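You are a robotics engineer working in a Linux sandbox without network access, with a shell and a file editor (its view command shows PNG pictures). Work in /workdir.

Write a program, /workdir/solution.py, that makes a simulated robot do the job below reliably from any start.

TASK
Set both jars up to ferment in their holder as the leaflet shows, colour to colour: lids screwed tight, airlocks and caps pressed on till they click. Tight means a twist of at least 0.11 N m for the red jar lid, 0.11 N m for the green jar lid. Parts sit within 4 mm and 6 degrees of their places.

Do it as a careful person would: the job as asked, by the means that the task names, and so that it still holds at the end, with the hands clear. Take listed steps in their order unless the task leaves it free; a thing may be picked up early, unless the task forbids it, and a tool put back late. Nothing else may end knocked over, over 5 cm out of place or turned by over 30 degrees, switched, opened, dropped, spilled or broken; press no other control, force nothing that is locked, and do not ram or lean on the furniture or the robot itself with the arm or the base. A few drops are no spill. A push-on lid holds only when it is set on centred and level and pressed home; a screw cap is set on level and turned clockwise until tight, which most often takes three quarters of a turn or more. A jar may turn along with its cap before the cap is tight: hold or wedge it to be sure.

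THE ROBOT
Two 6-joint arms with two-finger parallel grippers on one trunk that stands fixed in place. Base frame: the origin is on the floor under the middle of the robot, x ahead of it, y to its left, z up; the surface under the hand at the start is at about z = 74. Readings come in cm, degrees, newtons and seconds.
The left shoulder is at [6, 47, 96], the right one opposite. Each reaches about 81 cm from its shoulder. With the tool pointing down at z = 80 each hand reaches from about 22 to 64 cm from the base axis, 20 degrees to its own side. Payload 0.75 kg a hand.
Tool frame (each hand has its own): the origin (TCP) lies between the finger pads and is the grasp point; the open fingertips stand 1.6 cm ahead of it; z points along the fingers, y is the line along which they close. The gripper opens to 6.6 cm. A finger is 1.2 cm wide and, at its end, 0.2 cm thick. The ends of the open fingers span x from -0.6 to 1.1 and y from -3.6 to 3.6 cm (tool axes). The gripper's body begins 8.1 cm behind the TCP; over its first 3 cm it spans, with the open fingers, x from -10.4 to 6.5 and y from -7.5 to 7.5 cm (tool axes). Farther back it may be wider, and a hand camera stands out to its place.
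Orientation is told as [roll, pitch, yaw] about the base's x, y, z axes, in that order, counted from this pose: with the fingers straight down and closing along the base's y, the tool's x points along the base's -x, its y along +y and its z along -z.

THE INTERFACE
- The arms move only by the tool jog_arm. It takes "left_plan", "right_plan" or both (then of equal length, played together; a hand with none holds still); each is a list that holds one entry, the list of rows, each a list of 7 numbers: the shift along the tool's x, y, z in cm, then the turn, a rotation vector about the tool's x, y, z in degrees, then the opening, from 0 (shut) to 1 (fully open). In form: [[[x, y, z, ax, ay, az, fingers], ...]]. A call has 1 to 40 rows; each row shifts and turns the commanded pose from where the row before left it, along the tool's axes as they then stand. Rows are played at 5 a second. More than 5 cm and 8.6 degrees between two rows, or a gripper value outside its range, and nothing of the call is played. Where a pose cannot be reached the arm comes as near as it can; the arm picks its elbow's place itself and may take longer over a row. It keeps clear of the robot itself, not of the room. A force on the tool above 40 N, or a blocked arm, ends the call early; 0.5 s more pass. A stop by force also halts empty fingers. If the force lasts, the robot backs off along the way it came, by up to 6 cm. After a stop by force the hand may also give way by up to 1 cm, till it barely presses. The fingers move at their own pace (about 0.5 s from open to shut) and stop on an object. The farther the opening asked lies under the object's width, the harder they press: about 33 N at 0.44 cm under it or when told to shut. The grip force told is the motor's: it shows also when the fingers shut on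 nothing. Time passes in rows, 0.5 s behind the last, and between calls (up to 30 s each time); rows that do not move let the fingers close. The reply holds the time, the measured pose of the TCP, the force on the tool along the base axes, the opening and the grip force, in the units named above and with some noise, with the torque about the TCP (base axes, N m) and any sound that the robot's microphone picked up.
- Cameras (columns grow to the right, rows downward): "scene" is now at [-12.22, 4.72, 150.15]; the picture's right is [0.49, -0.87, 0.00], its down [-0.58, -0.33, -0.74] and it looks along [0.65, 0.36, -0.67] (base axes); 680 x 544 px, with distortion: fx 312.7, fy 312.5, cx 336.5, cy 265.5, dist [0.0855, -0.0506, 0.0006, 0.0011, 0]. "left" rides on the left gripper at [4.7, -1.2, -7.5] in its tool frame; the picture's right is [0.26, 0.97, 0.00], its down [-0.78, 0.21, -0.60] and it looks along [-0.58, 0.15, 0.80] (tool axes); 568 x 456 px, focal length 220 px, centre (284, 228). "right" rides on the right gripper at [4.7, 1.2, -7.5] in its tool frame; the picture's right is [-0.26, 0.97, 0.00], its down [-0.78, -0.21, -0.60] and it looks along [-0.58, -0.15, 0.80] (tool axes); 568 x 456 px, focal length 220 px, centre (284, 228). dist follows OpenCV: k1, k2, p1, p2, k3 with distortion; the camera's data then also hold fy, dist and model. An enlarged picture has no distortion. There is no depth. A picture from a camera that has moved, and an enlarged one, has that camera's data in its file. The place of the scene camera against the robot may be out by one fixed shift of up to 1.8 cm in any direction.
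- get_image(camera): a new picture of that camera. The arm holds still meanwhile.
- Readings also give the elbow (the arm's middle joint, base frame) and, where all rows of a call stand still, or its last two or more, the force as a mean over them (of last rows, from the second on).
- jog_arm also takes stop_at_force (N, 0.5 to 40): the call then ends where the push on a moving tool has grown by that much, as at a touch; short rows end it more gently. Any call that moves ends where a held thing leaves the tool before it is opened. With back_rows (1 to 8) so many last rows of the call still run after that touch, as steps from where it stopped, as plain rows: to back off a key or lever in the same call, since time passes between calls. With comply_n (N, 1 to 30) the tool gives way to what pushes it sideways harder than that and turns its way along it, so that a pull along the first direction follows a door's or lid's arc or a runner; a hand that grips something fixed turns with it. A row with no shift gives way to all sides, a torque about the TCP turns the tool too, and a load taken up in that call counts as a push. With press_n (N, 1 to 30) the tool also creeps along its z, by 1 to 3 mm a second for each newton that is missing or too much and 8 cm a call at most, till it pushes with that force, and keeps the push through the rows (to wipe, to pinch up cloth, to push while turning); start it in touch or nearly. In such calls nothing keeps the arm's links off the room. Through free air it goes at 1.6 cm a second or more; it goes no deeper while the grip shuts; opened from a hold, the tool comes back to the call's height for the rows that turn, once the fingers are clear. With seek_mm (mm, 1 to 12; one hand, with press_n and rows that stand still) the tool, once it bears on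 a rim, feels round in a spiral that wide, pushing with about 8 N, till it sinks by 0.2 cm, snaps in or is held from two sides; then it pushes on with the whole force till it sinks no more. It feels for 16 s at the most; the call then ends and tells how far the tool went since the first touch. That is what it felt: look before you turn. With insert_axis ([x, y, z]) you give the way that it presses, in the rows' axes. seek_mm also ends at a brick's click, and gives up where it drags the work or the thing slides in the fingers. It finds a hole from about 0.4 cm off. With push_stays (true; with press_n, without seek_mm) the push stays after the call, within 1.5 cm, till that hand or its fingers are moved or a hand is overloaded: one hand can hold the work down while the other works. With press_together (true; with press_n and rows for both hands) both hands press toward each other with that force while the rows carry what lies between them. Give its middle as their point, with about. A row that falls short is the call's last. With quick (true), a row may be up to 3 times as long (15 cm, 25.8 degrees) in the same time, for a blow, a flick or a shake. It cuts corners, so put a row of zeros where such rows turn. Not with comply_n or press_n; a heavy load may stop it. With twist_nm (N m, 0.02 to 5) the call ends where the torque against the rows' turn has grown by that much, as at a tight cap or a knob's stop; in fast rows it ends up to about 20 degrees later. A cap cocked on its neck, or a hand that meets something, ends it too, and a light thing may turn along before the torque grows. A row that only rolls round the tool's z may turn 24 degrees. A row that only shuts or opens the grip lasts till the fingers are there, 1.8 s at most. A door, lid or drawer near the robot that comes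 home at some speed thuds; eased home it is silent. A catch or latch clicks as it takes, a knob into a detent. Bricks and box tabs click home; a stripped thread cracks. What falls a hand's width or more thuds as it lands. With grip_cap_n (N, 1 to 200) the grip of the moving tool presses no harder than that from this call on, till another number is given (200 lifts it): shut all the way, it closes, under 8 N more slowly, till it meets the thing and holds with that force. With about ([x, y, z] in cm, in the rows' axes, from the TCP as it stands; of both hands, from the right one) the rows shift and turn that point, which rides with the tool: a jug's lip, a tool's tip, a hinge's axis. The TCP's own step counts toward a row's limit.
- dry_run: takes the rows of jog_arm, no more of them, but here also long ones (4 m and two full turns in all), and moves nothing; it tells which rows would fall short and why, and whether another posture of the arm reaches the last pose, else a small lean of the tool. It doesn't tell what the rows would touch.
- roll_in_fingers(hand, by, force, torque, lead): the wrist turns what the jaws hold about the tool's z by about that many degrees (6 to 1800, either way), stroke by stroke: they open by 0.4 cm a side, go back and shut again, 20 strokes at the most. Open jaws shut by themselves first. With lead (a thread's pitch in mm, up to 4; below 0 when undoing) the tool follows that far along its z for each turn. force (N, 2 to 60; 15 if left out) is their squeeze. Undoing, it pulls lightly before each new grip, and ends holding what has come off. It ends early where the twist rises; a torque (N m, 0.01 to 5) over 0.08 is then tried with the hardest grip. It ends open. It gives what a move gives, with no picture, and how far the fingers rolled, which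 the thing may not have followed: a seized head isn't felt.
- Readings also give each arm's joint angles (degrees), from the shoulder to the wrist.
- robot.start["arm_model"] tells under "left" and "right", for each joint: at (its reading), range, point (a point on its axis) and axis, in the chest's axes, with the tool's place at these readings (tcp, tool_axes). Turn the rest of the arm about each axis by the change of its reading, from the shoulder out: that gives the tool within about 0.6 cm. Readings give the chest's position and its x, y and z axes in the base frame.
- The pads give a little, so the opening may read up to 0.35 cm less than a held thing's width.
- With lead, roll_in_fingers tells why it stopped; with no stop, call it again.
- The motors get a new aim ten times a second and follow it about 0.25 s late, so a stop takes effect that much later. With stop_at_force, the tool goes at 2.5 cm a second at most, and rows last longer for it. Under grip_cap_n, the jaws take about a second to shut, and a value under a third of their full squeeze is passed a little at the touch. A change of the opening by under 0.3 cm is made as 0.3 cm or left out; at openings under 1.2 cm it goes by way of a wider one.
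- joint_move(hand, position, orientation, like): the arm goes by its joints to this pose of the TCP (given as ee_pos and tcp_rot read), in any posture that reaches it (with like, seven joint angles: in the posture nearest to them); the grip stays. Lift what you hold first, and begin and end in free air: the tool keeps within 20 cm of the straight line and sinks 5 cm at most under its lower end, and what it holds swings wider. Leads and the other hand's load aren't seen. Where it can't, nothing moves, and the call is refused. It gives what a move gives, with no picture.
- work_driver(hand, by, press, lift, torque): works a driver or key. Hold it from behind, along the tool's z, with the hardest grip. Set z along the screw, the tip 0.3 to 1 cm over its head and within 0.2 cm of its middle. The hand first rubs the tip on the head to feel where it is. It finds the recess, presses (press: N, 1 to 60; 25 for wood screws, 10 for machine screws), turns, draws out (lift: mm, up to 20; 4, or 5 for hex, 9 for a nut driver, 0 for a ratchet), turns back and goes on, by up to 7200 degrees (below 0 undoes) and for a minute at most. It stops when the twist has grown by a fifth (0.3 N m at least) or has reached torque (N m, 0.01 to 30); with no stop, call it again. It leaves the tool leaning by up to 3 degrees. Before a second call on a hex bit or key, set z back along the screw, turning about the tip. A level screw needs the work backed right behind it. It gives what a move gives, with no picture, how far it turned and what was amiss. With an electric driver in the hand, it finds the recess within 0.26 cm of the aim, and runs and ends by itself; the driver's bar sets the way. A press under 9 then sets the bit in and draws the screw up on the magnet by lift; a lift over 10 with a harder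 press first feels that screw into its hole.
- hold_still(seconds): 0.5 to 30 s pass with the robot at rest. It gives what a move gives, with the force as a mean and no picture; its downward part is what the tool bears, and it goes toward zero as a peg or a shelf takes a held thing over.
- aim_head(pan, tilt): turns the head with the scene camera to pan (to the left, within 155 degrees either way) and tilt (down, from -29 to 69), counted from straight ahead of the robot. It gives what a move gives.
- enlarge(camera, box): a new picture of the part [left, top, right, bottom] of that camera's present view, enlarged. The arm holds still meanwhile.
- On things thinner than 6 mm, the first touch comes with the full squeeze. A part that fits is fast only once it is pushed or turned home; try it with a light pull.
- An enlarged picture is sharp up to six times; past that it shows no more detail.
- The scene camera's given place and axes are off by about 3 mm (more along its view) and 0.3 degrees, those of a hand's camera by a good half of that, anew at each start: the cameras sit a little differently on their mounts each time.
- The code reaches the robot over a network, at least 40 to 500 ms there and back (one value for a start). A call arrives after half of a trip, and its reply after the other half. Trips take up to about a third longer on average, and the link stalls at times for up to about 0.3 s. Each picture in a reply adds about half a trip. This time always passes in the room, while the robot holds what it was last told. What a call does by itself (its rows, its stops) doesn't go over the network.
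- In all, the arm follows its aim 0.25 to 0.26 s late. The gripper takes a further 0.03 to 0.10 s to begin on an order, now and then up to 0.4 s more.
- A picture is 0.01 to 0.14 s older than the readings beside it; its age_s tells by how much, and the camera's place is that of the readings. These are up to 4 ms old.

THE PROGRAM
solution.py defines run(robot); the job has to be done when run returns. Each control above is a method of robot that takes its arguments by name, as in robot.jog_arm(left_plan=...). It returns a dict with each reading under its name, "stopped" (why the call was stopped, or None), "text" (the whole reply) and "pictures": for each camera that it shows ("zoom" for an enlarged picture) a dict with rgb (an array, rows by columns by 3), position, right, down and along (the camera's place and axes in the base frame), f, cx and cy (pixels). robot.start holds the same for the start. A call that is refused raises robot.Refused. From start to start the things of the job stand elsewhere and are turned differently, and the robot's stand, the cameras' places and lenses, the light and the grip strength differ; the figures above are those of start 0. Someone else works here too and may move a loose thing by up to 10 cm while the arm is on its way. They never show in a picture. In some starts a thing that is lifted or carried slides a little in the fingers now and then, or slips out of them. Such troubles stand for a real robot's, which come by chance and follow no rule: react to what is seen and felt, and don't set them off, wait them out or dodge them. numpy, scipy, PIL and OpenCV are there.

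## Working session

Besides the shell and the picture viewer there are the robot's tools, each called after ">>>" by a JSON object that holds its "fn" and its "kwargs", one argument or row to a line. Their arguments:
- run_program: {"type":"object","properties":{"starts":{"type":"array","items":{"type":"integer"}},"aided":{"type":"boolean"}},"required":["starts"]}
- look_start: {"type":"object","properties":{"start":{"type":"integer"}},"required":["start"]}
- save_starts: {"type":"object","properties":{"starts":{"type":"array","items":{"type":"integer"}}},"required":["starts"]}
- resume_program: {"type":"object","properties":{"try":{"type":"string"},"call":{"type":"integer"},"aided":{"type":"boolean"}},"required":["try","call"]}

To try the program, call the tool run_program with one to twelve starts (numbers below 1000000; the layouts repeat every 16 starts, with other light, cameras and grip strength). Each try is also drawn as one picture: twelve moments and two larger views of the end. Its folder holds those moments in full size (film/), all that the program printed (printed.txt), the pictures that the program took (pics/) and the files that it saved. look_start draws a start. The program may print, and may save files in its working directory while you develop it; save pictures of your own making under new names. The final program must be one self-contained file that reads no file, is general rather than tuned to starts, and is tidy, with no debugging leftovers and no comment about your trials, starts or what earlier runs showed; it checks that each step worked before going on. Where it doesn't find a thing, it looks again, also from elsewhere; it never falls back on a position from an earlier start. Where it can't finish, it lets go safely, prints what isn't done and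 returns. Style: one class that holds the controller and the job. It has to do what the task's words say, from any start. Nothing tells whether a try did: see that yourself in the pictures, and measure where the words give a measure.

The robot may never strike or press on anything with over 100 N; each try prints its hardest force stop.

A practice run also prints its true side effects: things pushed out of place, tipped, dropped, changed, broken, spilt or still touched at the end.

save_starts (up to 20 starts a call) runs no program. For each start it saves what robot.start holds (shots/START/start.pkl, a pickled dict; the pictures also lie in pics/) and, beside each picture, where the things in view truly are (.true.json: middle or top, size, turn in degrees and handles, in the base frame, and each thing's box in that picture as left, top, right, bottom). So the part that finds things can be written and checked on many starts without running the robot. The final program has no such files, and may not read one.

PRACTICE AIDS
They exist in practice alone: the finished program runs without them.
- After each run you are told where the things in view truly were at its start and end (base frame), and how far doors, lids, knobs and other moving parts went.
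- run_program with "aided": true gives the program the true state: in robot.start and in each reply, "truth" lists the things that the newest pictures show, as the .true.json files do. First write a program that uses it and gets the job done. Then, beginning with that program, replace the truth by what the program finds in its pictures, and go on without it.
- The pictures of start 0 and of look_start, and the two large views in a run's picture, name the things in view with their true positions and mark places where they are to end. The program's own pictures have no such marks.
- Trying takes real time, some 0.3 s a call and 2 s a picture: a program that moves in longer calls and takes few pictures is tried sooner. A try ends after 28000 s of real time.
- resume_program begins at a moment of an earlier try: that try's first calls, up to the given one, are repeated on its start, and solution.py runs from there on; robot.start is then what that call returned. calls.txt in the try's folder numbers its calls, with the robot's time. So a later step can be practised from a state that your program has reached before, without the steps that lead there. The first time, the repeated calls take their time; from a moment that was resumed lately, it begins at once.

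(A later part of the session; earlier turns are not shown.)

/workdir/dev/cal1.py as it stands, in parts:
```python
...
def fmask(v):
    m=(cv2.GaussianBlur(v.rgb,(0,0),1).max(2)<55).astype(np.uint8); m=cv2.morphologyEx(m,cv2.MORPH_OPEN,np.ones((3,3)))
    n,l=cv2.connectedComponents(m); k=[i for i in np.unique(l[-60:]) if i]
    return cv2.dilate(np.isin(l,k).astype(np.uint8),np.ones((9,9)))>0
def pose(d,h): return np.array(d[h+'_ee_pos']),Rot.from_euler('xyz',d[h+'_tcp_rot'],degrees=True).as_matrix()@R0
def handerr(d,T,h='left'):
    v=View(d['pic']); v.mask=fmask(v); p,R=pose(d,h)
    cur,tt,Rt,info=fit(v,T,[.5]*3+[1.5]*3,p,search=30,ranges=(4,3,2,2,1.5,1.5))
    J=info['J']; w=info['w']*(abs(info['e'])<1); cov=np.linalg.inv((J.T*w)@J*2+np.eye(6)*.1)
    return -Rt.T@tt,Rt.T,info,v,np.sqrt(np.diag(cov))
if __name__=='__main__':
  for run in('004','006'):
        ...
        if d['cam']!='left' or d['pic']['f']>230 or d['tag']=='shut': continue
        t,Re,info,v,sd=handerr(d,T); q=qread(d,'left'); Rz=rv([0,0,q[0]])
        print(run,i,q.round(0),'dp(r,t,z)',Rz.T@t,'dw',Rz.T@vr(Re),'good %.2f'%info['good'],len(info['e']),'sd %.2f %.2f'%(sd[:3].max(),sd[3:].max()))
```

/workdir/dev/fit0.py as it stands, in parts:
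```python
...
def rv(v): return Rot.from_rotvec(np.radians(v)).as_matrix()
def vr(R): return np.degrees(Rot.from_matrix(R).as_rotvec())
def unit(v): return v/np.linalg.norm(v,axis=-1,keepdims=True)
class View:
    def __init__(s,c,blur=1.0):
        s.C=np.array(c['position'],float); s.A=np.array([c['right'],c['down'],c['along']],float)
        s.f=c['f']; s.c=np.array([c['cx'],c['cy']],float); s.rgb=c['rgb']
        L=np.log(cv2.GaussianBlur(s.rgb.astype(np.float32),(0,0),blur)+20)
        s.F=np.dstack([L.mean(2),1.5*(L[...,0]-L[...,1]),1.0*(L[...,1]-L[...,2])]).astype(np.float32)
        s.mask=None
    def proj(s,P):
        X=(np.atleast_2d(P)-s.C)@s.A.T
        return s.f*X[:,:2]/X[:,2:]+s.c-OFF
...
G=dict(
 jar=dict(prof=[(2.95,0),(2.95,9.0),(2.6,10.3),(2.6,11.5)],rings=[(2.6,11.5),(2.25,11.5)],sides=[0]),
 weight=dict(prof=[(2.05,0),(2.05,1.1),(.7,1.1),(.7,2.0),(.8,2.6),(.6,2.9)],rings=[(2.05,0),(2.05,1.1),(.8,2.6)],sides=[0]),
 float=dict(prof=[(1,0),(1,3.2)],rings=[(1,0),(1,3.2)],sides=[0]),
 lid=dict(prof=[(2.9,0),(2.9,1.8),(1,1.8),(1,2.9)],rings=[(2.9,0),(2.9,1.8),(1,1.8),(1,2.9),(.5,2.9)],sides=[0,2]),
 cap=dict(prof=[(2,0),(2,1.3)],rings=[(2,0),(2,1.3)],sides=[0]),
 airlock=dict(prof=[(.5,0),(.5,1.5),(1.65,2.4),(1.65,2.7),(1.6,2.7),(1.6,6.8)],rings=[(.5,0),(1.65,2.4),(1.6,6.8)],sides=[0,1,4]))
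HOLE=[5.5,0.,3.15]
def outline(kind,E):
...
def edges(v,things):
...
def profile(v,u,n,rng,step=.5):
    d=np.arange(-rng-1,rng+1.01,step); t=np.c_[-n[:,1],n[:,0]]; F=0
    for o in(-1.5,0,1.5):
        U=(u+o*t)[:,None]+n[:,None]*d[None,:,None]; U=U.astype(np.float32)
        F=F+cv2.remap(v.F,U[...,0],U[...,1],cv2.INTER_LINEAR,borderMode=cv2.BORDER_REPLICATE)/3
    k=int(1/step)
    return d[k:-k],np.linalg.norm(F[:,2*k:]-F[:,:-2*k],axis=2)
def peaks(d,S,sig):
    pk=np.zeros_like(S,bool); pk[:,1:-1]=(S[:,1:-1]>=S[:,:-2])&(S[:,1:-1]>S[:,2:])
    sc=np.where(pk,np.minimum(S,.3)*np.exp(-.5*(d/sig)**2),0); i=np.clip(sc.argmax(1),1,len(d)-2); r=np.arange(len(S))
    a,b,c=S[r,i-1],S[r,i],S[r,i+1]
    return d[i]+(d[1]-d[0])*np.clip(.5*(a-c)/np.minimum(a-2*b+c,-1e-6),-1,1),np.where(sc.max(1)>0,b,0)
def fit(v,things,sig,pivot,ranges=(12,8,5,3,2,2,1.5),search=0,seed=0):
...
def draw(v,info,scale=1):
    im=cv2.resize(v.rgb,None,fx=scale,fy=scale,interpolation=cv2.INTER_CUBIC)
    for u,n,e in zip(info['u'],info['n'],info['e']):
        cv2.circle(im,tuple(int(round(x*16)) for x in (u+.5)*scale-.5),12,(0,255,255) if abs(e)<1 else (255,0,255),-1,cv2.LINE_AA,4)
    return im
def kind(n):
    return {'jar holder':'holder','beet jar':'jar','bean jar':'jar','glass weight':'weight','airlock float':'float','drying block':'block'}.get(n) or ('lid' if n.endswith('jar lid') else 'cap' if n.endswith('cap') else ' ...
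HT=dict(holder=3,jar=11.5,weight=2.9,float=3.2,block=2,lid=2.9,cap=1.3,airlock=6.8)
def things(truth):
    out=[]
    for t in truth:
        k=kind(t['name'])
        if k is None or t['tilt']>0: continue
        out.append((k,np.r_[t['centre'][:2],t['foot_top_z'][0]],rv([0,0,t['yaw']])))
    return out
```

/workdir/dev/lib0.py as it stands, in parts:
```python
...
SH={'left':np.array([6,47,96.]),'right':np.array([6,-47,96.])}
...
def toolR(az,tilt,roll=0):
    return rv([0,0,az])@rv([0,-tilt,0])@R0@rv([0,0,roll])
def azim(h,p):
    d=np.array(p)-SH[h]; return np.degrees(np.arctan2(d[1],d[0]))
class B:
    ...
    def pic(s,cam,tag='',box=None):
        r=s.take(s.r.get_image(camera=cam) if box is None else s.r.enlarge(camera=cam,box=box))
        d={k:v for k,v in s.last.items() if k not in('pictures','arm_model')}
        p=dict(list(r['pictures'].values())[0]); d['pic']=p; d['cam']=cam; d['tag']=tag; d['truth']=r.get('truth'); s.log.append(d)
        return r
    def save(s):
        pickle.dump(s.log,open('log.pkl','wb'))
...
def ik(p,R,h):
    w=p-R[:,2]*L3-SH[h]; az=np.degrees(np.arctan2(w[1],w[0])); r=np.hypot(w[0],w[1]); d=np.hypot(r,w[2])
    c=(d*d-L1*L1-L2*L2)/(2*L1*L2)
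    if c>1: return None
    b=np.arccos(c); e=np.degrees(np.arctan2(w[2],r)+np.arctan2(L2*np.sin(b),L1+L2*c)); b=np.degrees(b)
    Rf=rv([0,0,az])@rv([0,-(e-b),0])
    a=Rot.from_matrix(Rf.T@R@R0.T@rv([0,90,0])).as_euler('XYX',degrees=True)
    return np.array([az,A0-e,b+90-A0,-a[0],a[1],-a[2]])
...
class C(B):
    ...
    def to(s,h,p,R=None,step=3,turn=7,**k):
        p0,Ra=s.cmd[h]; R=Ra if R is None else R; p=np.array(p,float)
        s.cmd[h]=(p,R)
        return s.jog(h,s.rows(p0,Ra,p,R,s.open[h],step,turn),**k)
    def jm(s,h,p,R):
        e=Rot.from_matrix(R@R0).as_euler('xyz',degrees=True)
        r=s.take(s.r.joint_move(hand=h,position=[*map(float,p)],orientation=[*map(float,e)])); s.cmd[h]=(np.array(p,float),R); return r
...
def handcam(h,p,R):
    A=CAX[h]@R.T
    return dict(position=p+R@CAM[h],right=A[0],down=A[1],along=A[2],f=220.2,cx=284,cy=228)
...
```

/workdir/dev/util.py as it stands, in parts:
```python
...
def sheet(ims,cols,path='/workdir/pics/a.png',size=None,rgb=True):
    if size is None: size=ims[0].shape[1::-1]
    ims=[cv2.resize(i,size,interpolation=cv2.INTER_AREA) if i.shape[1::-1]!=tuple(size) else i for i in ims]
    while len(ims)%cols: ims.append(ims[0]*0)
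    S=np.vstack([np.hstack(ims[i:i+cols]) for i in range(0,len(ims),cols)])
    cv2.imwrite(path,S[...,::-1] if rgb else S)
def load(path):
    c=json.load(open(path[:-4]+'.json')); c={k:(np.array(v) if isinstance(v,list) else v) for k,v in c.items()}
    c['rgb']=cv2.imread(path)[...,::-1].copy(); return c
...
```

```bash
cd /workdir; python3 - <<'E'
s=open('dev/cal1.py').read()
s=s.replace("        t,Re,info,v,sd=handerr(d,T); q","        try: t,Re,info,v,sd=handerr(d,T)\n        except Exception: continue\n        q")
open('dev/cal1.py','w').write(s)
E
python3 dev/cal1.py | tail -n +9
```

```text
004 9 [-38.  21.  91.   0.  70.  -0.] dp(r,t,z) [ 0.16  0.43 -0.09] dw [-0.09  0.79  0.3 ] good 0.64 845 sd 0.02 0.05
004 10 [-39.  19.  91.   0.  70. -60.] dp(r,t,z) [ 0.25  0.16 -0.06] dw [0.16 0.96 0.41] good 0.73 551 sd 0.03 0.10
004 11 [-38.  18.  92.   0.  70.  60.] dp(r,t,z) [ 0.03  0.51 -0.1 ] dw [-0.27  0.79  0.32] good 0.72 1052 sd 0.01 0.04
004 12 [-38.  18.  92.   0.  70.   1.] dp(r,t,z) [ 0.12  0.42 -0.14] dw [-0.16  0.6   0.29] good 0.67 910 sd 0.01 0.05
004 13 [-26. -10. 128.   1.  60.  -2.] dp(r,t,z) [ 0.13  0.26 -0.11] dw [-0.01  0.62  0.32] good 0.62 1354 sd 0.02 0.05
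004 14 [ -6.  -8. 121.   1.  67.  -1.] dp(r,t,z) [ 0.1   0.2  -0.23] dw [-0.17  0.31  0.47] good 0.60 1078 sd 0.03 0.08
006 15 [-30.   8. 108.  -0.  64.   3.] dp(r,t,z) [ 0.06  0.31 -0.1 ] dw [0.05 0.25 0.36] good 0.65 1026 sd 0.02 0.05
006 17 [-37. -14. 159. -49.   7.  58.] dp(r,t,z) [ 0.09  0.41 -0.11] dw [0.16 0.03 0.36] good 0.58 1244 sd 0.01 0.03
006 19 [-85.   9. 149. -76.  47. 150.] dp(r,t,z) [0.07 0.24 0.27] dw [0.8  1.53 0.08] good 0.60 411 sd 0.05 0.12
006 21 [-11.  17.  88.  -0.  74.   1.] dp(r,t,z) [0.07 0.13 0.03] dw [0.18 0.   0.31] good 0.66 1039 sd 0.02 0.05
006 23 [-13.  -8. 135.  -4.  23.   7.] dp(r,t,z) [-0.07  0.05 -0.13] dw [ 0.45 -0.71  0.29] good 0.60 1014 sd 0.02 0.09
006 25 [-43.   0. 139. -75.  39. 120.] dp(r,t,z) [-0.11  0.49  0.01] dw [ 0.44 -0.08  0.17] good 0.61 874 sd 0.02 0.07
006 27 [ -9.  -4. 138.   0.  45.   1.] dp(r,t,z) [ 0.06  0.13 -0.08] dw [-0.01  0.35  0.55] good 0.61 1089 sd 0.01 0.03
006 29 [-32. -64. 167. -16.  49.  32.] dp(r,t,z) [ 0.    0.08 -0.32] dw [ 0.57 -0.08  0.59] good 0.55 1176 sd 0.03 0.05
006 31 [-97. -21. 158. -44.  71. 140.] dp(r,t,z) [-0.59  0.58  0.26] dw [0.38 0.19 0.47] good 0.56 1455 sd 0.02 0.04
006 33 [-47.  20.  85.  -1.  75.   1.] dp(r,t,z) [ 0.19  0.44 -0.05] dw [-0.05  0.83  0.34] good 0.64 813 sd 0.03 0.08
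006 35 [-51. -13. 135.  -6.  28.   9.] dp(r,t,z) [ 0.04  0.59 -0.04] dw [-0.5   0.48  0.2 ] good 0.63 854 sd 0.03 0.06
006 37 [-83.  -3. 139. -69.  42. 116.] dp(r,t,z) [-0.32  0.75  0.23] dw [0.03 0.3  0.26] good 0.60 1162 sd 0.02 0.04
006 39 [-40.  39.  56.  -1.  81.   4.] dp(r,t,z) [ 0.    0.19 -0.07] dw [0.65 0.14 0.34] good 0.73 440 sd 0.08 0.26
006 41 [-45.   4. 120. -15.  23.  20.] dp(r,t,z) [ 0.18  0.44 -0.13] dw [-0.09  0.49  0.28] good 0.64 508 sd 0.03 0.10
006 43 [-69.  14. 122. -77.  41. 119.] dp(r,t,z) [-0.05  0.74  0.06] dw [0.33 0.21 0.45] good 0.59 800 sd 0.02 0.06
006 45 [-61.  -3. 121.  -4.  58.  10.] dp(r,t,z) [-0.09  0.6   0.04] dw [-0.3   0.38  0.4 ] good 0.61 940 sd 0.02 0.06
006 47 [-81. -36. 160. -37.  30.  55.] dp(r,t,z) [0.01 0.55 0.29] dw [-0.44  0.99  0.61] good 0.61 1038 sd 0.03 0.05
006 49 [-122.   -2.  153.  -64.   58.  145.] dp(r,t,z) [-1.02  0.41 -0.92] dw [ 2.7  -3.75  0.89] good 0.30 1327 sd 0.04 0.07
006 51 [-64.  21.  88.  -4.  67.   7.] dp(r,t,z) [-0.12  0.58  0.03] dw [-0.15  0.02  0.4 ] good 0.71 395 sd 0.04 0.12
006 53 [-71.  -7. 138. -32.  18.  39.] dp(r,t,z) [-0.21  0.64  0.09] dw [-0.45  0.24  0.15] good 0.59 545 sd 0.03 0.09
006 55 [-100.    9.  136.  -80.   46.  133.] dp(r,t,z) [-0.76  0.68 -0.98] dw [ 1.74 -2.28  0.36] good 0.36 735 sd 0.04 0.07
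```

```bash
cd /workdir; python3 - <<'E'
import sys; sys.path.insert(0,'dev')
from cal1 import *
from scipy.optimize import least_squares
import itertools
for s in range(16):
    d=pickle.load(open(f'shots/{s}/start.pkl','rb')); out=''
    for h in('left','right','scene'):
        c=d['pictures'][h]; T=json.load(open(f'shots/{s}/pics/000_{h}.true.json'))['things']
        T=[t for t in T if kind(t['name']) in('weight','float','lid','cap','jar','holder','block')]
        H,W=c['rgb'].shape[:2]
        p=pose(d,h)[0] if h!='scene' else c['position']
        def res(x):
            r=[]
            for t in T:
                C=np.array(list(itertools.product((-.5,.5),repeat=3)))*t['size']@rv([0,0,t['yaw']]).T+t['centre']
                u=proj(c,(C-p-x[:3])@rv(x[3:])+p); b=np.r_[u.min(0),u.max(0)]; tb=np.array(t['box'])
                ok=(tb>1)&(tb<[W-2,H-2,W-2,H-2])
                if kind(t['name']) in('holder','block'): r+=list((b-tb)[ok])
                elif ok.all(): e=b-tb; r+=[(e[0]+e[2])/2,(e[1]+e[3])/2]
            return np.r_[r,x[:3]/1,x[3:]/3]
        o=least_squares(res,np.zeros(6),loss='soft_l1')
        out+=f' {h[0]} {o.x} {np.abs(o.fun).mean():.1f} n{len(o.fun)-6}'
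    print(s,out)
E
```

```text
Traceback (most recent call last):
  File "<stdin>", line 21, in <module>
  File "<stdin>", line 16, in res
KeyError: 'box'
```

```bash
cd /workdir; python3 - <<'E'
import sys; sys.path.insert(0,'dev')
from cal1 import *
from scipy.optimize import least_squares
import itertools
for s in range(16):
    d=pickle.load(open(f'shots/{s}/start.pkl','rb')); out=''
    for h in('left','right','scene'):
        c=d['pictures'][h]; T=json.load(open(f'shots/{s}/pics/000_{h}.true.json'))['things']
        T=[t for t in T if kind(t['name']) in('weight','float','lid','cap','jar','holder','block') and 'box' in t]
        H,W=c['rgb'].shape[:2]
        p=pose(d,h)[0] if h!='scene' else c['position']
        def res(x):
            r=[]
            for t in T:
                C=np.array(list(itertools.product((-.5,.5),repeat=3)))*t['size']@rv([0,0,t['yaw']]).T+t['centre']
                u=proj(c,(C-p-x[:3])@rv(x[3:])+p); b=np.r_[u.min(0),u.max(0)]; tb=np.array(t['box'])
                ok=(tb>1)&(tb<[W-2,H-2,W-2,H-2])
                if kind(t['name']) in('holder','block'): r+=list((b-tb)[ok])
                elif ok.all(): e=b-tb; r+=[(e[0]+e[2])/2,(e[1]+e[3])/2]
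            return np.r_[r,x[:3]/1,x[3:]/3]
        o=least_squares(res,np.zeros(6),loss='soft_l1')
        out+=f' {h[0]} {o.x.round(1)} {np.abs(o.fun).mean():.1f} n{len(o.fun)-6}'
    print(s,out)
E
```

```text
0  l [-0.8  0.1 -0.1  0.1 -1.6  0.3] 2.7 n21 r [ 0.9 -0.6  0.8  3.2 -0.7  4.2] 5.2 n15 s [ 0.9  0.1 -0.3  0.2 -0.1 -0.4] 0.4 n28
1  l [ 0.6 -0.9  0.8  0.4  2.1 -3.9] 3.0 n22 r [-0.3 -1.5 -0.2  1.   1.5 -0.4] 3.0 n16 s [ 1.2 -0.1 -0.4  0.2 -0.7 -0. ] 0.7 n28
2  l [0.2 0.2 1.  0.6 5.1 3.2] 2.4 n19 r [-0.7 -0.9 -0.1  3.  -1.5 -0.8] 2.5 n11 s [ 0.5 -0.6 -0.1  0.4 -0.4 -0.5] 0.5 n28
3  l [ 0.7  0.4  0.5  1.9  0.6 -1.2] 0.4 n22 r [-0.2 -0.8  0.1  0.2  2.2 -4.6] 3.8 n16 s [-0.5 -0.3 -0.1  0.4 -0.6 -0.1] 0.5 n28
4  l [ 0.1 -0.6  0.8 -2.8  1.7  2.6] 4.4 n24 r [-0.7 -1.2  0.1  0.3 -0.9 -0.9] 3.7 n11 s [ 0.7 -0.3 -0.2  0.4 -0.2 -0.1] 0.3 n28
5  l [ 0.7 -0.2  1.2 -0.8  0.6 -3.4] 2.5 n20 r [-0.3  0.5 -0.   0.5  1.   0.4] 0.4 n12 s [ 1.2 -0.5 -0.1  0.7  0.  -0.1] 0.4 n28
6  l [ 0.4 -0.   0.5 -0.9  2.8 -1.4] 3.0 n12 r [ 0.6 -0.1  0.5 -3.5 -0.   1.7] 2.7 n14 s [ 0.2  0.4  0.7  0.4  0.3 -0.4] 0.4 n28
7  l [ 0.4 -0.2  0.5  1.2 -0.3 -0.9] 1.3 n22 r [-0.2  0.1 -0.6 -0.4 -3.4 -1.2] 3.4 n16 s [-0.1 -0.7  0.3 -0.1 -0.2 -0.4] 0.3 n28
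8  l [ 0.   0.1  0.5 -0.2  0.8 -6.2] 1.8 n26 r [ 0.4  0.1  0.4 -3.2  1.9  2.2] 8.2 n15 s [ 0.5 -0.3 -0.1  0.3  0.1 -0. ] 0.3 n28
9  l [ 0.1 -1.1  0.3 -0.2 -2.5 -0.7] 1.4 n18 r [ 0.9 -0.1  0.5 -2.6  1.1  0.5] 5.2 n15 s [-0.4 -0.5  1.1 -0.1  0.3 -0.6] 0.5 n28
10  l [ 0.4  0.3 -0.   2.2 -2.  -0.1] 2.0 n20 r [ 0.7 -0.3  0.2  1.6  2.7  0.8] 1.1 n11 s [-0.4  0.2  0.9  0.2  0.8  0.1] 0.4 n28
11  l [-0.2 -0.   0.9 -1.6  0.2  0.9] 1.8 n24 r [0.1 0.4 0.2 0.7 0.4 0.3] 0.9 n9 s [-0.1 -1.   0.5  0.3  0.2 -0.6] 0.4 n28
12  l [ 0.4 -0.4 -0.   2.3 -2.1  3. ] 0.9 n20 r [ 0.4 -0.6  0.9  2.   2.7 -1.7] 3.0 n13 s [0.1 0.3 0.3 0.2 0.7 0. ] 0.3 n28
13  l [-0.3 -0.6  0.6 -0.4  1.   2.1] 0.7 n20 r [-0.6  0.2  0.   3.5 -3.1  0.6] 0.5 n16 s [-0.5 -0.5  0.7  0.3  0.5  0.1] 0.4 n28
14  l [0.3 0.1 0.8 1.2 2.  1.7] 2.4 n19 r [ 0.3 -1.   0.7  0.4  1.3 -1.2] 2.6 n15 s [ 0.1 -1.6 -0.   0.5  0.3 -0. ] 0.5 n28
15  l [-0.3 -0.1  1.   0.4  0.3 -1.9] 2.5 n18 r [-0.3 -0.9  0.4  2.   1.3 -0.3] 7.5 n13 s [-0.3  0.4 -0.1  0.6  0.3 -0.4] 0.2 n28
```

```bash
cd /workdir; cat > dev/cal2.py <<'E'
import sys; sys.path.insert(0,'dev')
from cal1 import *
L=pickle.load(open('runs/006_start0/log.pkl','rb')); T=things(L[0]['truth'])
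def holder_dims():
    A=[];b=[]
    for i in (1,16,18,15,17,21,33):
        v=View(L[i]['pic']); t=[x for x in T if x[0]=='holder']
        if L[i]['cam']=='left' and v.f<230: v.mask=fmask(v)
        cur,tt,Rt,info=fit(v,t,[.6]*3+[1.5]*3,t[0][1],search=50 if v.f>230 else 20)
        P,K,u,n,J=edges(v,cur); d,S=profile(v,u,n,7); e,g=peaks(d,S,4); R=cur[0][2]; Pl=(P-cur[0][1])@R; Jl=J@R
        h=(K>=5); sg=np.sign(Pl[:,0]); rad=unit(Pl[:,:2]-np.c_[sg*HOLE[0],0*sg+HOLE[1]])
        D=np.c_[Jl[:,0]*sg,Jl[:,1],(Jl[:,:2]*rad).sum(1)]*h[:,None]
        X=np.c_[J,np.cross(P-cur[0][1],J),D]; x=np.zeros(9)
        for k in range(10):
            w=np.clip(g/.1,0,1)/(1+((e-X@x)/(1 if k>3 else 3))**2); x=np.linalg.solve((X.T*w)@X+1e-3*np.eye(9),(X.T*w)@e)
        print(i,np.round(HOLE+x[6:],3).tolist(),info['good'])
if __name__=='__main__':
    holder_dims(); HOLE[:]=[5.2,.3,3.2]; holder_dims()
E
python3 dev/cal2.py
```

```text
1 [5.496, -0.004, 3.036] 0.5620437956204379
16 [5.508, -0.004, 3.02] 0.5693430656934306
18 [5.437, -0.152, 3.049] 0.5985401459854015
15 [5.507, -0.006, 2.986] 0.6313868613138686
17 [5.443, -0.154, 2.955] 0.6851851851851852
21 [5.453, -0.008, 2.961] 0.684931506849315
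33 [5.508, 0.005, 2.994] 0.6451612903225806
1 [5.506, -0.022, 3.01] 0.6204379562043796
16 [5.51, -0.012, 3.0] 0.6277372262773723
18 [5.519, -0.027, 2.938] 0.6532846715328468
15 [5.502, -0.009, 2.971] 0.6861313868613139
17 [5.507, -0.04, 2.878] 0.6554307116104869
21 [5.484, -0.006, 2.953] 0.5850340136054422
33 [5.507, 0.004, 2.979] 0.6032388663967612
```

```bash
cd /workdir; python3 - <<'E'
s=open('dev/fit0.py').read()
s=s.replace("""        L=np.log(cv2.GaussianBlur(s.rgb.astype(np.float32),(0,0),blur)+20)
        s.F=np.dstack([L.mean(2),1.5*(L[...,0]-L[...,1]),1.0*(L[...,1]-L[...,2])]).astype(np.float32)
""","""        s.F=cv2.GaussianBlur(s.rgb.astype(np.float32),(0,0),blur); s.M=cv2.GaussianBlur(s.F,(0,0),6)+20
""")
s=s.replace("""    return d[k:-k],np.linalg.norm(F[:,2*k:]-F[:,:-2*k],axis=2)""","""    U=(u[:,None]+n[:,None]*d[None,k:-k,None]).astype(np.float32)
    g=(F[:,2*k:]-F[:,:-2*k])/cv2.remap(v.M,U[...,0],U[...,1],cv2.INTER_LINEAR,borderMode=cv2.BORDER_REPLICATE)
    return d[k:-k],np.linalg.norm(g@np.array([[1/3,1.5,0],[1/3,-1.5,1],[1/3,0,-1]],np.float32),axis=2)""")
s=s.replace("HOLE=[5.5,0.,3.15]","HOLE=[5.5,0.,3.05]")
open('dev/fit0.py','w').write(s)
E
cat >> dev/cal2.py <<'E'
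def camfix(i):
    t,Re,info,v,sd=handerr(L[i],T); p,R=pose(L[i],'left'); w=View(L[i+1]['pic'],1.2)
    w.C=Re@(w.C-p)+p+t; w.A=w.A@Re.T
    return w
def dims(k,idx,rg=8):
    rows=[]; g0=G[k]; nr=len(g0['rings']); ns=len(g0['sides']); N=2*nr+ns+3*len(idx); Xs=[];es=[];gs=[];out=[]
    for j,i in enumerate(idx):
        v=VW[i]; t=[min([x for x in T if x[0]==k],key=lambda t:np.linalg.norm(v.proj(t[1]+[0,0,HT[k]*.7])[0]-[284,228]))]
        cur,tt,Rt,info=fit(v,t,[.08]*3+[.01]*3,t[0][1],search=15); out.append((v,info,cur))
        P,K,u,n,J=edges(v,cur); d,S=profile(v,u,n,rg); e,g=peaks(d,S,rg/2); rad=unit((P-cur[0][1])[:,:2])
        X=np.zeros((len(e),N)); dr=(J[:,:2]*rad).sum(1)
        for r in range(nr): X[K==r,2*r]=dr[K==r]; X[K==r,2*r+1]=J[K==r,2]
        for r in range(ns): X[K==100+r,2*nr+r]=dr[K==100+r]
        X[:,2*nr+ns+3*j:][:,:3]=J; Xs.append(X); es.append(e+J@tt); gs.append(g)
    X=np.vstack(Xs);e=np.concatenate(es);g=np.concatenate(gs); x=np.zeros(N); pr=np.r_[np.full(2*nr+ns,1/.3**2),np.full(3*len(idx),1/.004**2)]
    for it in range(20):
        w=np.clip(g/.1,0,1)/(1+((e-X@x)/max(1,10-it))**2); x=np.linalg.solve((X.T*w)@X+np.diag(pr if it>25 else np.minimum(pr,1/.01**2)),(X.T*w)@e)
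    print(k,'rings',np.round(np.array(g0['rings'])+x[:2*nr].reshape(-1,2),3).tolist(),'sides',[round(g0['prof'][s][0]+x[2*nr+r],3) for r,s in enumerate(g0['sides'])],'shift',x[2*nr+ns:],[round(o[1]['good'],2) for o in out])
    return out
IDX=dict(jar=[21,23,25],weight=[27,29,31],float=[33,35,37],lid=[39,41,43],cap=[51,53])
if __name__=='__main__':
    VW={i:camfix(i) for k in IDX for i in IDX[k]}
    for k in IDX: dims(k,IDX[k])
E
sed -i 's/    holder_dims(); HOLE\[:\]=\[5.2,.3,3.2\]; holder_dims()/    holder_dims()/' dev/cal2.py; python3 dev/cal2.py
```

```text
1 [5.502, -0.003, 3.051] 1.0
16 [5.511, -0.003, 3.039] 1.0
18 [5.508, 0.006, 3.006] 0.9598540145985401
15 [5.51, -0.005, 3.019] 1.0
17 [5.486, -0.118, 2.996] 0.8171641791044776
21 [5.475, -0.011, 3.002] 0.9862068965517241
33 [5.515, 0.006, 3.027] 1.0
jar rings [[2.571, 11.534], [2.219, 11.551]] sides [np.float64(2.934)] shift [-0.   -0.   -0.    0.   -0.01  0.01 -0.    0.01 -0.01] [np.float64(0.81), np.float64(0.63), np.float64(0.51)]
weight rings [[2.023, -0.051], [2.059, 1.086], [0.802, 2.664]] sides [np.float64(2.057)] shift [-0.01  0.   -0.01 -0.02 -0.   -0.01  0.01  0.02  0.02] [np.float64(0.67), np.float64(0.63), np.float64(0.64)]
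float rings [[0.99, 0.091], [0.993, 3.17]] sides [np.float64(0.993)] shift [ 0.01  0.02  0.   -0.01  0.02 -0.01  0.01  0.02  0.01] [np.float64(0.85), np.float64(0.88), np.float64(0.85)]
lid rings [[2.91, 0.056], [2.832, 1.726], [1.073, 1.796], [1.086, 2.866], [0.509, 2.883]] sides [np.float64(2.924), np.float64(1.08)] shift [ 0.01 -0.    0.01 -0.   -0.01 -0.01 -0.   -0.01 -0.01] [np.float64(0.38), np.float64(0.35), np.float64(0.33)]
cap rings [[1.993, 0.151], [2.005, 1.316]] sides [np.float64(1.991)] shift [-0.   -0.02  0.   -0.02 -0.02 -0.  ] [np.float64(0.78), np.float64(0.61)]
```

```bash
cd /workdir; python3 - <<'E'
s=open('dev/fit0.py').read()
a=s.index("G=dict("); b=s.index("HOLE=")
s=s[:a]+'''G=dict(
 jar=dict(prof=[(2.93,0),(2.93,9.0),(2.58,10.3),(2.58,11.52)],rings=[(2.58,11.52),(2.22,11.52)],sides=[0]),
 weight=dict(prof=[(2.05,0),(2.05,1.1),(.7,1.1),(.7,2.0),(.8,2.65),(.6,2.9)],rings=[(2.03,0),(2.05,1.1),(.8,2.65)],sides=[0]),
 float=dict(prof=[(1,0),(1,3.18)],rings=[(1,0.05),(1,3.18)],sides=[0]),
 lid=dict(prof=[(2.92,0),(2.92,1.6),(2.83,1.76),(1.09,1.76),(1.09,2.88)],rings=[(2.91,0.04),(2.83,1.75),(1.09,1.77),(1.09,2.87),(.51,2.88)],sides=[0,3]),
 cap=dict(prof=[(2,0.1),(2,1.3)],rings=[(2,0.12),(2,1.3)],sides=[0]),
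 airlock=dict(prof=[(.5,0),(.5,1.5),(1.65,2.4),(1.65,2.7),(1.6,2.7),(1.6,6.8)],rings=[(.5,0),(1.65,2.4),(1.6,6.8)],sides=[0,1,4]))
'''+s[b:]
open('dev/fit0.py','w').write(s)
E
python3 - <<'E'
import sys; sys.path.insert(0,'dev')
from cal2 import *
t=[t for t in L[0]['truth'] if t['name']=='green airlock'][0]; print(t)
ims=[]
for i in (45,47):
    v=camfix(i); a=rv([0,0,t['yaw']])@[1,0,0]; 
    for sg in(1,-1):
        R=rv([0,0,t['yaw']])@rv([0,90*sg,0]); p=np.array(t['centre'])-R[:,2]*3.4
        cur,tt,Rt,info=fit(v,[('airlock',p,R)],[.1]*3+[1]*3,t['centre'],search=15); print(sg,tt,vr(Rt),info['good'])
        if sg==-1:
            c=v.proj(np.array(t['centre']))[0]; ims.append(cv2.getRectSubPix(draw(v,info,2),(900,700),tuple(2*c)))
sheet(ims,2)
# the plate's front edge
c=L[0]['pic']
E
cat dev/lib0.py > solution.py; cat >> solution.py <<'E'
def run(robot):
    b=C(robot); rng=np.random.default_rng(int(robot.start['left_ee_pos'][0]*100))
    for h in SH:
        b.to(h,b.cmd[h][0]*[1,1,0]+[0,0,106]); 
    park={'left':[25,60,106],'right':[25,-50,106]}
    for h in SH: b.to(h,park[h],toolR(azim(h,park[h]),0))
    b.pic('scene','scene')
    for h in SH:
        n=0
        while n<22:
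            p=np.array([rng.uniform(30,48),rng.uniform(0,42) if h=='left' else rng.uniform(-22,8),rng.uniform(94,100)])
            R=toolR(azim(h,p)+rng.uniform(-60,60),rng.uniform(0,40))
            if rng.random()<.3: R=toolR(azim(h,p),0,rng.uniform(-150,150))
            q=ik(p,R,h)
            if q is None or q[2]<30 or q[4]<15 or abs(q[3])>80: continue
            c=handcam(h,p,R); u=proj(c,[t['centre'] for t in robot.start['truth']])
            if np.sum((u[:,0]>20)&(u[:,0]<550)&(u[:,1]>10)&(u[:,1]<170))<3: continue
            try: b.jm(h,p,R)
            except robot.Refused as e: print(e); continue
            b.pic(h,'cal'); n+=1
        b.jm(h,park[h],toolR(azim(h,park[h]),0))
    b.save()
E
```

```text
{'name': 'green airlock', 'centre': [26.2, 18.7, 75.6], 'size': [3.3, 3.3, 6.8], 'yaw': 67.0, 'tilt': 90, 'foot_top_z': [74.0, 77.3]}
1 [-0.05 -0.23  0.06] [ 0.21 -0.09 -0.4 ] 0.20408163265306123
-1 [ 0.06 -0.06  0.04] [ 0.01 -0.    0.03] 0.4965986394557823
1 [-0.1  -0.21  0.08] [ 0.39 -0.16 -0.41] 0.18285714285714286
-1 [ 0.02 -0.18  0.08] [ 0.61 -0.26  1.01] 0.4444444444444444
```

View /workdir/pics/a.png

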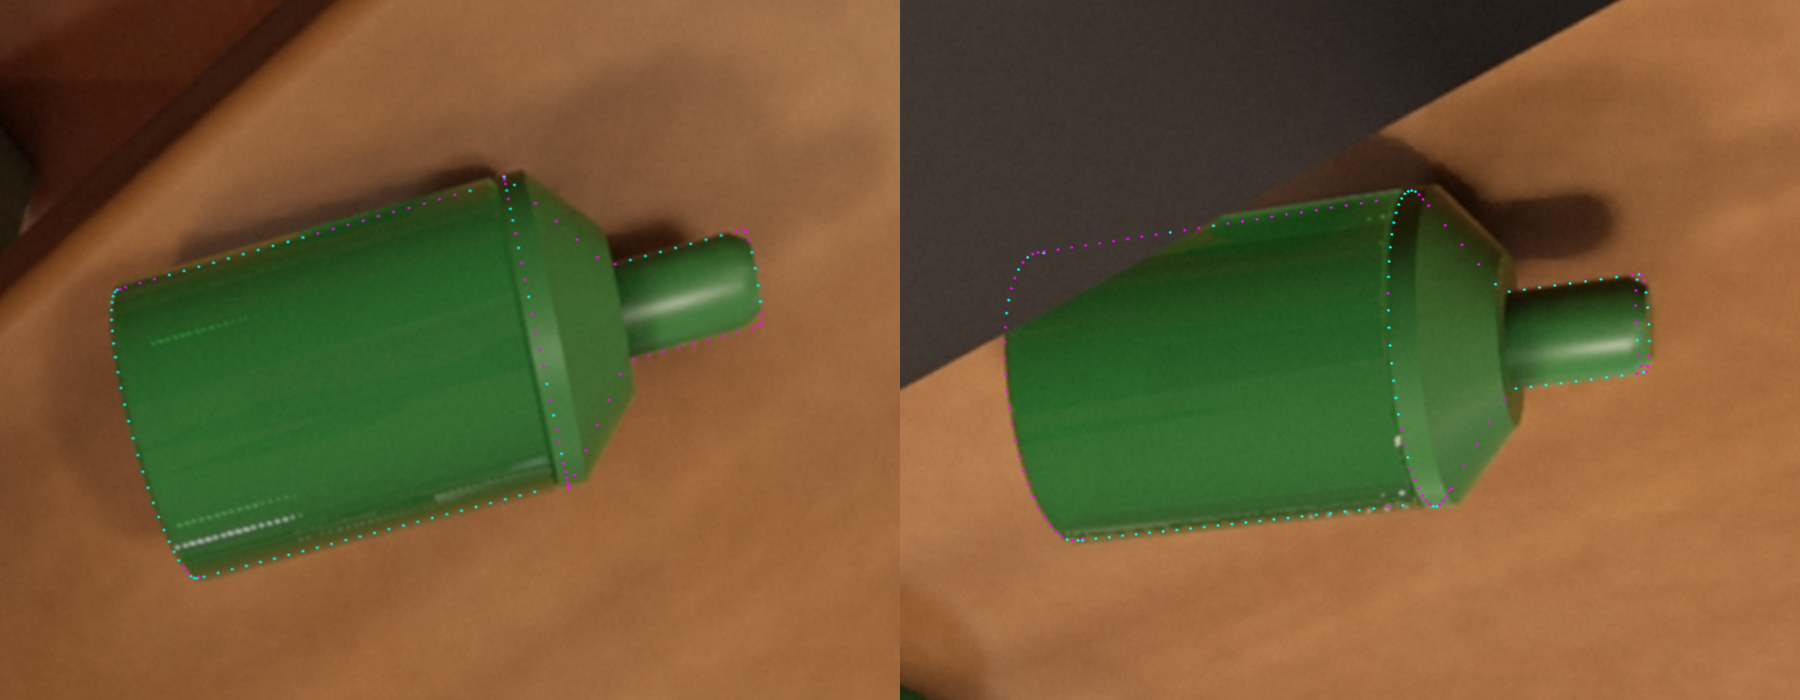

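>>> {"fn": "run_program", "kwargs": {
  "starts": [2,3,13,8],
  "aided": true
}}

```text
start 2: the program ran to its end; ended at 110 s after 95 calls; force stops 0; side effects: none; picture: runs/007_start2/film.png
truly, at the start (base frame, cm): jar holder middle [50.3, 7.4, 75.5], turned -110.0 degrees; beet jar middle [35.9, 1.2, 79.7], turned -162.0 degrees; glass weight middle [37.5, 36.4, 75.4], turned 26.0 degrees; airlock float middle [38.2, 18.2, 75.6], turned 65.0 degrees; bean jar middle [33.6, 25.7, 79.7], turned 151.0 degrees; glass weight middle [57.6, 27.4, 75.4], turned 23.0 degrees; airlock float middle [28.5, -20.8, 75.6], turned -147.0 degrees; red jar lid middle [45.9, 28.5, 75.4], turned 69.0 degrees; red airlock middle [60.9, -19.1, 75.6], turned -115.0 degrees; red airlock cap middle [39.0, -9.0, 74.6], turned -103.0 degrees; green jar lid middle [28.8, 16.0, 75.4], turned 165.0 degrees; green airlock middle [46.5, -11.9, 75.6], turned 79.0 degrees; green airlock cap middle [26.7, 3.7, 74.6], turned 54.0 degrees; drying block middle [53.0, -17.5, 75.0], turned -90.0 degrees; square slider middle [41.0, 46.5, 75.5], turned -96.0 degrees; hub nut middle [31.5, 48.0, 74.8], turned 0.0 degrees
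truly, at the end (base frame, cm): jar holder middle [50.3, 7.4, 75.5], turned -110.0 degrees; beet jar middle [35.9, 1.2, 79.7], turned -162.0 degrees; glass weight middle [37.5, 36.4, 75.4], turned 26.0 degrees; airlock float middle [38.2, 18.2, 75.6], turned 65.0 degrees; bean jar middle [33.6, 25.7, 79.7], turned 151.0 degrees; glass weight middle [57.6, 27.4, 75.4], turned 23.0 degrees; airlock float middle [28.5, -20.8, 75.6], turned -147.0 degrees; red jar lid middle [45.9, 28.5, 75.4], turned 69.0 degrees; red airlock middle [60.9, -19.1, 75.6], turned -115.0 degrees; red airlock cap middle [39.0, -9.0, 74.6], turned -103.0 degrees; green jar lid middle [28.8, 16.0, 75.4], turned 165.0 degrees; green airlock middle [46.5, -11.9, 75.6], turned 79.0 degrees; green airlock cap middle [26.7, 3.7, 74.6], turned 54.0 degrees; lock peg middle [31.5, 56.0, 76.1], turned -90.0 degrees; pop lid middle [32.0, 67.5, 75.5], turned 0.0 degrees; hub nut middle [31.5, 48.0, 74.8], turned 0.0 degrees

start 3: the program ran to its end; ended at 98 s after 95 calls; force stops 0; side effects: none; picture: runs/007_start3/film.png
truly, at the start (base frame, cm): jar holder middle [46.3, 7.7, 75.5], turned 155.0 degrees; beet jar middle [53.0, 26.8, 79.7], turned 33.0 degrees; glass weight middle [24.3, 24.0, 75.4], turned -150.0 degrees; airlock float middle [33.8, -14.7, 75.6], turned -175.0 degrees; bean jar middle [69.8, 39.4, 79.7], turned -128.0 degrees; glass weight middle [43.2, 24.0, 75.4], turned 113.0 degrees; airlock float middle [46.5, -12.7, 75.6], turned 167.0 degrees; red jar lid middle [33.9, 23.3, 75.4], turned 134.0 degrees; red airlock middle [44.0, -18.5, 75.6], turned 166.0 degrees; red airlock cap middle [27.7, 0.4, 74.6], turned -36.0 degrees; green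 jar lid middle [35.5, 38.9, 75.4], turned 33.0 degrees; green airlock middle [33.1, -20.8, 75.6], turned 142.0 degrees; green airlock cap middle [38.7, -6.0, 74.6], turned 46.0 degrees; drying block middle [53.0, -12.5, 75.0], turned -90.0 degrees
truly, at the end (base frame, cm): jar holder middle [46.3, 7.7, 75.5], turned 155.0 degrees; beet jar middle [53.0, 26.8, 79.7], turned 33.0 degrees; glass weight middle [24.3, 24.0, 75.4], turned -150.0 degrees; airlock float middle [33.8, -14.7, 75.6], turned -175.0 degrees; bean jar middle [69.8, 39.4, 79.7], turned -128.0 degrees; glass weight middle [43.2, 24.0, 75.4], turned 113.0 degrees; airlock float middle [46.5, -12.7, 75.6], turned 167.0 degrees; red jar lid middle [33.9, 23.3, 75.4], turned 134.0 degrees; red airlock middle [44.0, -18.5, 75.6], turned 166.0 degrees; red airlock cap middle [27.7, 0.4, 74.6], turned -36.0 degrees; green jar lid middle [35.5, 38.9, 75.4], turned 33.0 degrees; green airlock middle [33.1, -20.8, 75.6], turned 142.0 degrees; green airlock cap middle [38.7, -6.0, 74.6], turned 46.0 degrees; lock peg middle [31.5, 61.0, 76.1], turned -90.0 degrees; hub nut middle [31.5, 53.0, 74.8], turned 0.0 degrees; pop lid middle [32.0, 72.5, 75.5], turned 0.0 degrees

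start 13: the program ran to its end; ended at 127 s after 95 calls; force stops 0; side effects: none; picture: runs/007_start13/film.png
truly, at the start (base frame, cm): jar holder middle [51.1, 7.7, 75.5], turned -87.0 degrees; beet jar middle [59.5, 27.9, 79.7], turned -83.0 degrees; glass weight middle [48.7, 26.1, 75.4], turned -82.0 degrees; airlock float middle [63.5, 18.0, 75.6], turned -171.0 degrees; bean jar middle [62.9, 41.5, 79.7], turned 157.0 degrees; glass weight middle [33.9, 40.0, 75.4], turned -34.0 degrees; airlock float middle [38.5, 0.3, 75.6], turned 106.0 degrees; red jar lid middle [36.7, 24.0, 75.4], turned 59.0 degrees; red airlock middle [49.5, -9.1, 75.6], turned 70.0 degrees; red airlock cap middle [38.6, -9.3, 74.6], turned -180.0 degrees; green jar lid middle [49.1, 38.8, 75.4], turned 23.0 degrees; green airlock middle [51.8, -24.4, 75.6], turned -54.0 degrees; green airlock cap middle [37.6, -19.1, 74.6], turned 143.0 degrees; drying block middle [58.0, -12.5, 75.0], turned -90.0 degrees
truly, at the end (base frame, cm): jar holder middle [51.1, 7.7, 75.5], turned -87.0 degrees; beet jar middle [59.5, 27.9, 79.7], turned -83.0 degrees; glass weight middle [48.7, 26.1, 75.4], turned -82.0 degrees; airlock float middle [63.5, 18.0, 75.6], turned -171.0 degrees; bean jar middle [62.9, 41.5, 79.7], turned 157.0 degrees; glass weight middle [33.9, 40.0, 75.4], turned -34.0 degrees; airlock float middle [38.5, 0.3, 75.6], turned 106.0 degrees; red jar lid middle [36.7, 24.0, 75.4], turned 59.0 degrees; red airlock middle [49.5, -9.1, 75.6], turned 70.0 degrees; red airlock cap middle [38.6, -9.3, 74.6], turned -180.0 degrees; green jar lid middle [49.1, 38.8, 75.4], turned 23.0 degrees; green airlock middle [51.8, -24.4, 75.6], turned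 -54.0 degrees; green airlock cap middle [37.6, -19.1, 74.6], turned 143.0 degrees; lock peg middle [36.5, 61.0, 76.1], turned -90.0 degrees; hub nut middle [36.5, 53.0, 74.8], turned 0.0 degrees; pop lid middle [37.0, 72.5, 75.5], turned 0.0 degrees

start 8: the program ran to its end; ended at 120 s after 95 calls; force stops 0; side effects: none; picture: runs/007_start8/film.png
truly, at the start (base frame, cm): jar holder middle [52.7, 12.7, 75.5], turned 102.0 degrees; beet jar middle [57.0, 29.9, 79.7], turned 93.0 degrees; glass weight middle [46.6, 35.7, 75.4], turned 86.0 degrees; airlock float middle [55.9, -25.4, 75.6], turned -110.0 degrees; bean jar middle [38.8, 10.7, 79.7], turned -105.0 degrees; glass weight middle [47.9, 43.0, 75.4], turned -51.0 degrees; airlock float middle [37.0, -22.8, 75.6], turned 109.0 degrees; red jar lid middle [39.1, 21.9, 75.4], turned 134.0 degrees; red airlock middle [58.5, -3.3, 75.6], turned -18.0 degrees; red airlock cap middle [44.5, -3.3, 74.6], turned -63.0 degrees; green jar lid middle [34.7, 34.8, 75.4], turned -51.0 degrees; green airlock middle [40.1, -17.5, 75.6], turned -2.0 degrees; green airlock cap middle [36.7, -4.4, 74.6], turned 10.0 degrees; drying block middle [58.0, -12.5, 75.0], turned -90.0 degrees
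truly, at the end (base frame, cm): jar holder middle [52.7, 12.7, 75.5], turned 102.0 degrees; beet jar middle [57.0, 29.9, 79.7], turned 93.0 degrees; glass weight middle [46.6, 35.7, 75.4], turned 86.0 degrees; airlock float middle [55.9, -25.4, 75.6], turned -110.0 degrees; bean jar middle [38.8, 10.7, 79.7], turned -105.0 degrees; glass weight middle [47.9, 43.0, 75.4], turned -51.0 degrees; airlock float middle [37.0, -22.8, 75.6], turned 109.0 degrees; red jar lid middle [39.1, 21.9, 75.4], turned 134.0 degrees; red airlock middle [58.5, -3.3, 75.6], turned -18.0 degrees; red airlock cap middle [44.5, -3.3, 74.6], turned -63.0 degrees; green jar lid middle [34.7, 34.8, 75.4], turned -51.0 degrees; green airlock middle [40.1, -17.5, 75.6], turned -2.0 degrees; green airlock cap middle [36.7, -4.4, 74.6], turned 10.0 degrees; lock peg middle [36.5, 61.0, 76.1], turned -90.0 degrees; hub nut middle [36.5, 53.0, 74.8], turned 0.0 degrees; pop lid middle [37.0, 72.5, 75.5], turned 0.0 degrees
```

```bash
cd /workdir; python3 - <<'E'
s=open('dev/fit0.py').read()
a=s.index(" airlock=dict("); b=s.index("HOLE=")
s=s[:a]+''' airlock=dict(prof=[(.36,0),(.5,.2),(.5,1.4),(.9,1.4),(1.66,2.15),(1.66,2.45),(1.6,2.45),(1.6,6.8)],rings=[(.38,.03),(.9,1.4),(1.66,2.15),(1.66,2.45),(1.6,6.8)],sides=[1,3,6]))
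'''+s[b:]
open('dev/fit0.py','w').write(s)
E
cat > dev/cal3.py <<'E'
import sys; sys.path.insert(0,'dev')
from cal1 import *
out={}
for s in (2,3,13,8):
    L=pickle.load(open(f'runs/007_start{s}/log.pkl','rb')); T=things(L[0]['truth'])
    for h in('left','right'):
        res=[]
        for d in L:
            if d['cam']!=h: continue
            v=View(d['pic']); v.mask=fmask(v); p,R=pose(d,h); best=None
            for seed in range(3):
                try: cur,tt,Rt,info=fit(v,T,[.7]*3+[2.5]*3,p,search=45,ranges=(4,3,2,2,1.5,1.5),seed=seed)
                except Exception: continue
                if best is None or info['good']>best[3]['good']: best=cur,tt,Rt,info
                if info['good']>.7: break
            if best is None: continue
            cur,tt,Rt,info=best
            J=info['J']; w=info['w']*(abs(info['e'])<1); H=(J.T*w)@J*2+np.eye(6)*.1
            res.append(dict(q=ik(p,R,h),p=p,R=R,t=-Rt.T@tt,Re=Rt.T,H=H,good=info['good'],F=d[h+'_ft_force'],T=d[h+'_torque']))
        out[s,h]=res; print(s,h,np.array([r['good'] for r in res]))
pickle.dump(out,open('dev/cal3.pkl','wb'))
E
time python3 dev/cal3.py; python3 - <<'E'
import sys; sys.path.insert(0,'dev')
from cal1 import *
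out=pickle.load(open('dev/cal3.pkl','rb'))
for r in out[13,'right']:
    Rz=rv([0,0,r['q'][0]]); print(r['q'].round(0),Rz.T@r['t'],Rz.T@vr(r['Re']),round(r['good'],2),np.sqrt(np.diag(np.linalg.inv(r['H']))).max().round(2))
E
```

```text
2 left [0.81 0.69 0.88 0.88 0.89 0.89 0.95 0.89 0.87 0.89 0.87 0.87 0.88 0.98 0.89 0.92 0.33 0.9  0.87 0.87 0.92 0.9 ]
2 right [0.77 0.8  0.92 0.8  0.82 0.95 0.93 0.77 0.88 0.93 0.9  0.88 0.85 0.92 0.91 0.96 0.95 0.77 0.83 0.87 0.78 0.79]
3 left [0.99 0.99 0.83 0.86 0.94 0.97 0.73 0.85 0.74 0.64 0.76 0.72 0.89 0.88 0.74 0.97 0.54 0.85 0.89 0.93 0.96 0.98]
3 right [0.62 0.66 0.74 0.58 0.67 0.61 0.71 0.27 0.55 0.8  0.72 0.63 0.7  0.57 0.73 0.53 0.99 0.96 0.91 0.47 0.63 0.83]
13 left [0.78 0.86 0.74 0.87 0.85 0.74 0.8  0.82 0.77 0.79 0.97 0.91 0.87 0.82 0.73 0.82 0.67 0.97 0.83 0.95 0.61 0.78]
13 right [0.85 0.52 0.38 0.85 0.31 0.66 0.72 0.65 0.26 0.71 0.66 0.8  0.68 0.61 0.3  0.26 0.26 0.5  0.41 0.75 0.82 0.76]
8 left [0.7  0.81 0.81 0.68 0.66 0.86 0.84 0.67 0.8  0.97 0.62 0.7  0.95 0.7  0.96 0.91 0.82 0.75 0.85 0.74 0.86 0.75]
8 right [0.76 0.44 0.88 0.65 0.78 0.32 0.72 0.69 0.41 0.8  0.6  0.71 0.62 0.73 0.65 0.68 0.7  0.53 0.99 0.36 0.77 0.98]
[ 52.  21.  74.  -0.  86. 102.] [0.75 0.66 0.42] [-0.71 -3.25  0.5 ] 0.85 0.06
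[35. 25. 77. -3. 71. 24.] [0.25 0.46 0.48] [-0.85 -3.16  0.61] 0.52 0.05
[ 46.  10. 100.   3.  64. -21.] [0.32 0.94 0.59] [-0.79 -3.06  0.76] 0.38 0.05
[ 38.  46.  50. -33.  74.  73.] [0.29 0.17 0.22] [-1.04 -2.65 -1.24] 0.85 0.05
[ 44.  13.  94.  13.  45. -23.] [-0.84 -0.3   0.54] [ 2.57 -4.64  1.61] 0.31 0.1
[41. 33. 61. -2. 83. 25.] [0.38 0.46 0.39] [-0.57 -3.03  0.58] 0.66 0.05
[ 52.  33.  64.  15.  68. -47.] [0.56 1.13 0.61] [-0.72 -2.75  1.55] 0.72 0.08
[45. 26. 76. -5. 71. 28.] [0.38 0.45 0.48] [-0.52 -3.12  0.43] 0.65 0.05
[42. 15. 97.  1. 59. -7.] [2.1  0.49 0.83] [1.09 3.14 4.23] 0.26 0.06
[52. 33. 55.  0. 93. 12.] [0.58 0.59 0.42] [-0.42 -3.03  0.4 ] 0.71 0.05
[ 63.  34.  56.   5.  78. -22.] [0.63 1.07 0.55] [-0.95 -3.11  0.74] 0.66 0.05
[40. 30. 66.  0. 87. 41.] [0.48 0.52 0.48] [-0.73 -2.97  0.67] 0.8 0.04
[ 64.  22.  81.   7.  58. -18.] [0.56 1.12 0.65] [-0.81 -3.31  0.98] 0.68 0.05
[41. 20. 83. -4. 68. 19.] [0.28 0.61 0.58] [-0.97 -3.16  0.53] 0.61 0.05
[ 51.   4. 103.   8.  58. -24.] [-0.38 -0.47  0.27] [ 2.75 -5.02  1.8 ] 0.3 0.06
[41. 20. 84.  3. 49. -6.] [ 0.32 -0.71 -2.4 ] [ 1.8  -8.64  4.82] 0.26 0.09
[ 53.   2. 116.  21.  40. -42.] [1.22 0.76 0.64] [ 0.86 -0.54  4.07] 0.26 0.07
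[ 52.  25.  78.   7.  69. -33.] [0.41 1.09 0.55] [-0.87 -3.1   0.97] 0.5 0.04
[ 55.   9. 107.  23.  57. -72.] [0.33 0.85 1.2 ] [ 2.19 -4.07 -0.86] 0.41 0.16
[ 42.  13.  87.   1.  80. -45.] [0.35 0.7  0.38] [-0.46 -3.03  0.67] 0.75 0.13
[ 32.  -2. 122. -46.  49.  87.] [-0.07 -0.18  0.27] [-2.   -2.32 -1.24] 0.82 0.05
[47. 26. 82. -7. 37. 11.] [0.09 0.71 0.85] [-0.97 -3.13  0.46] 0.76 0.03
real	1m23.971s
user	2m27.090s
sys	0m8.178s
```

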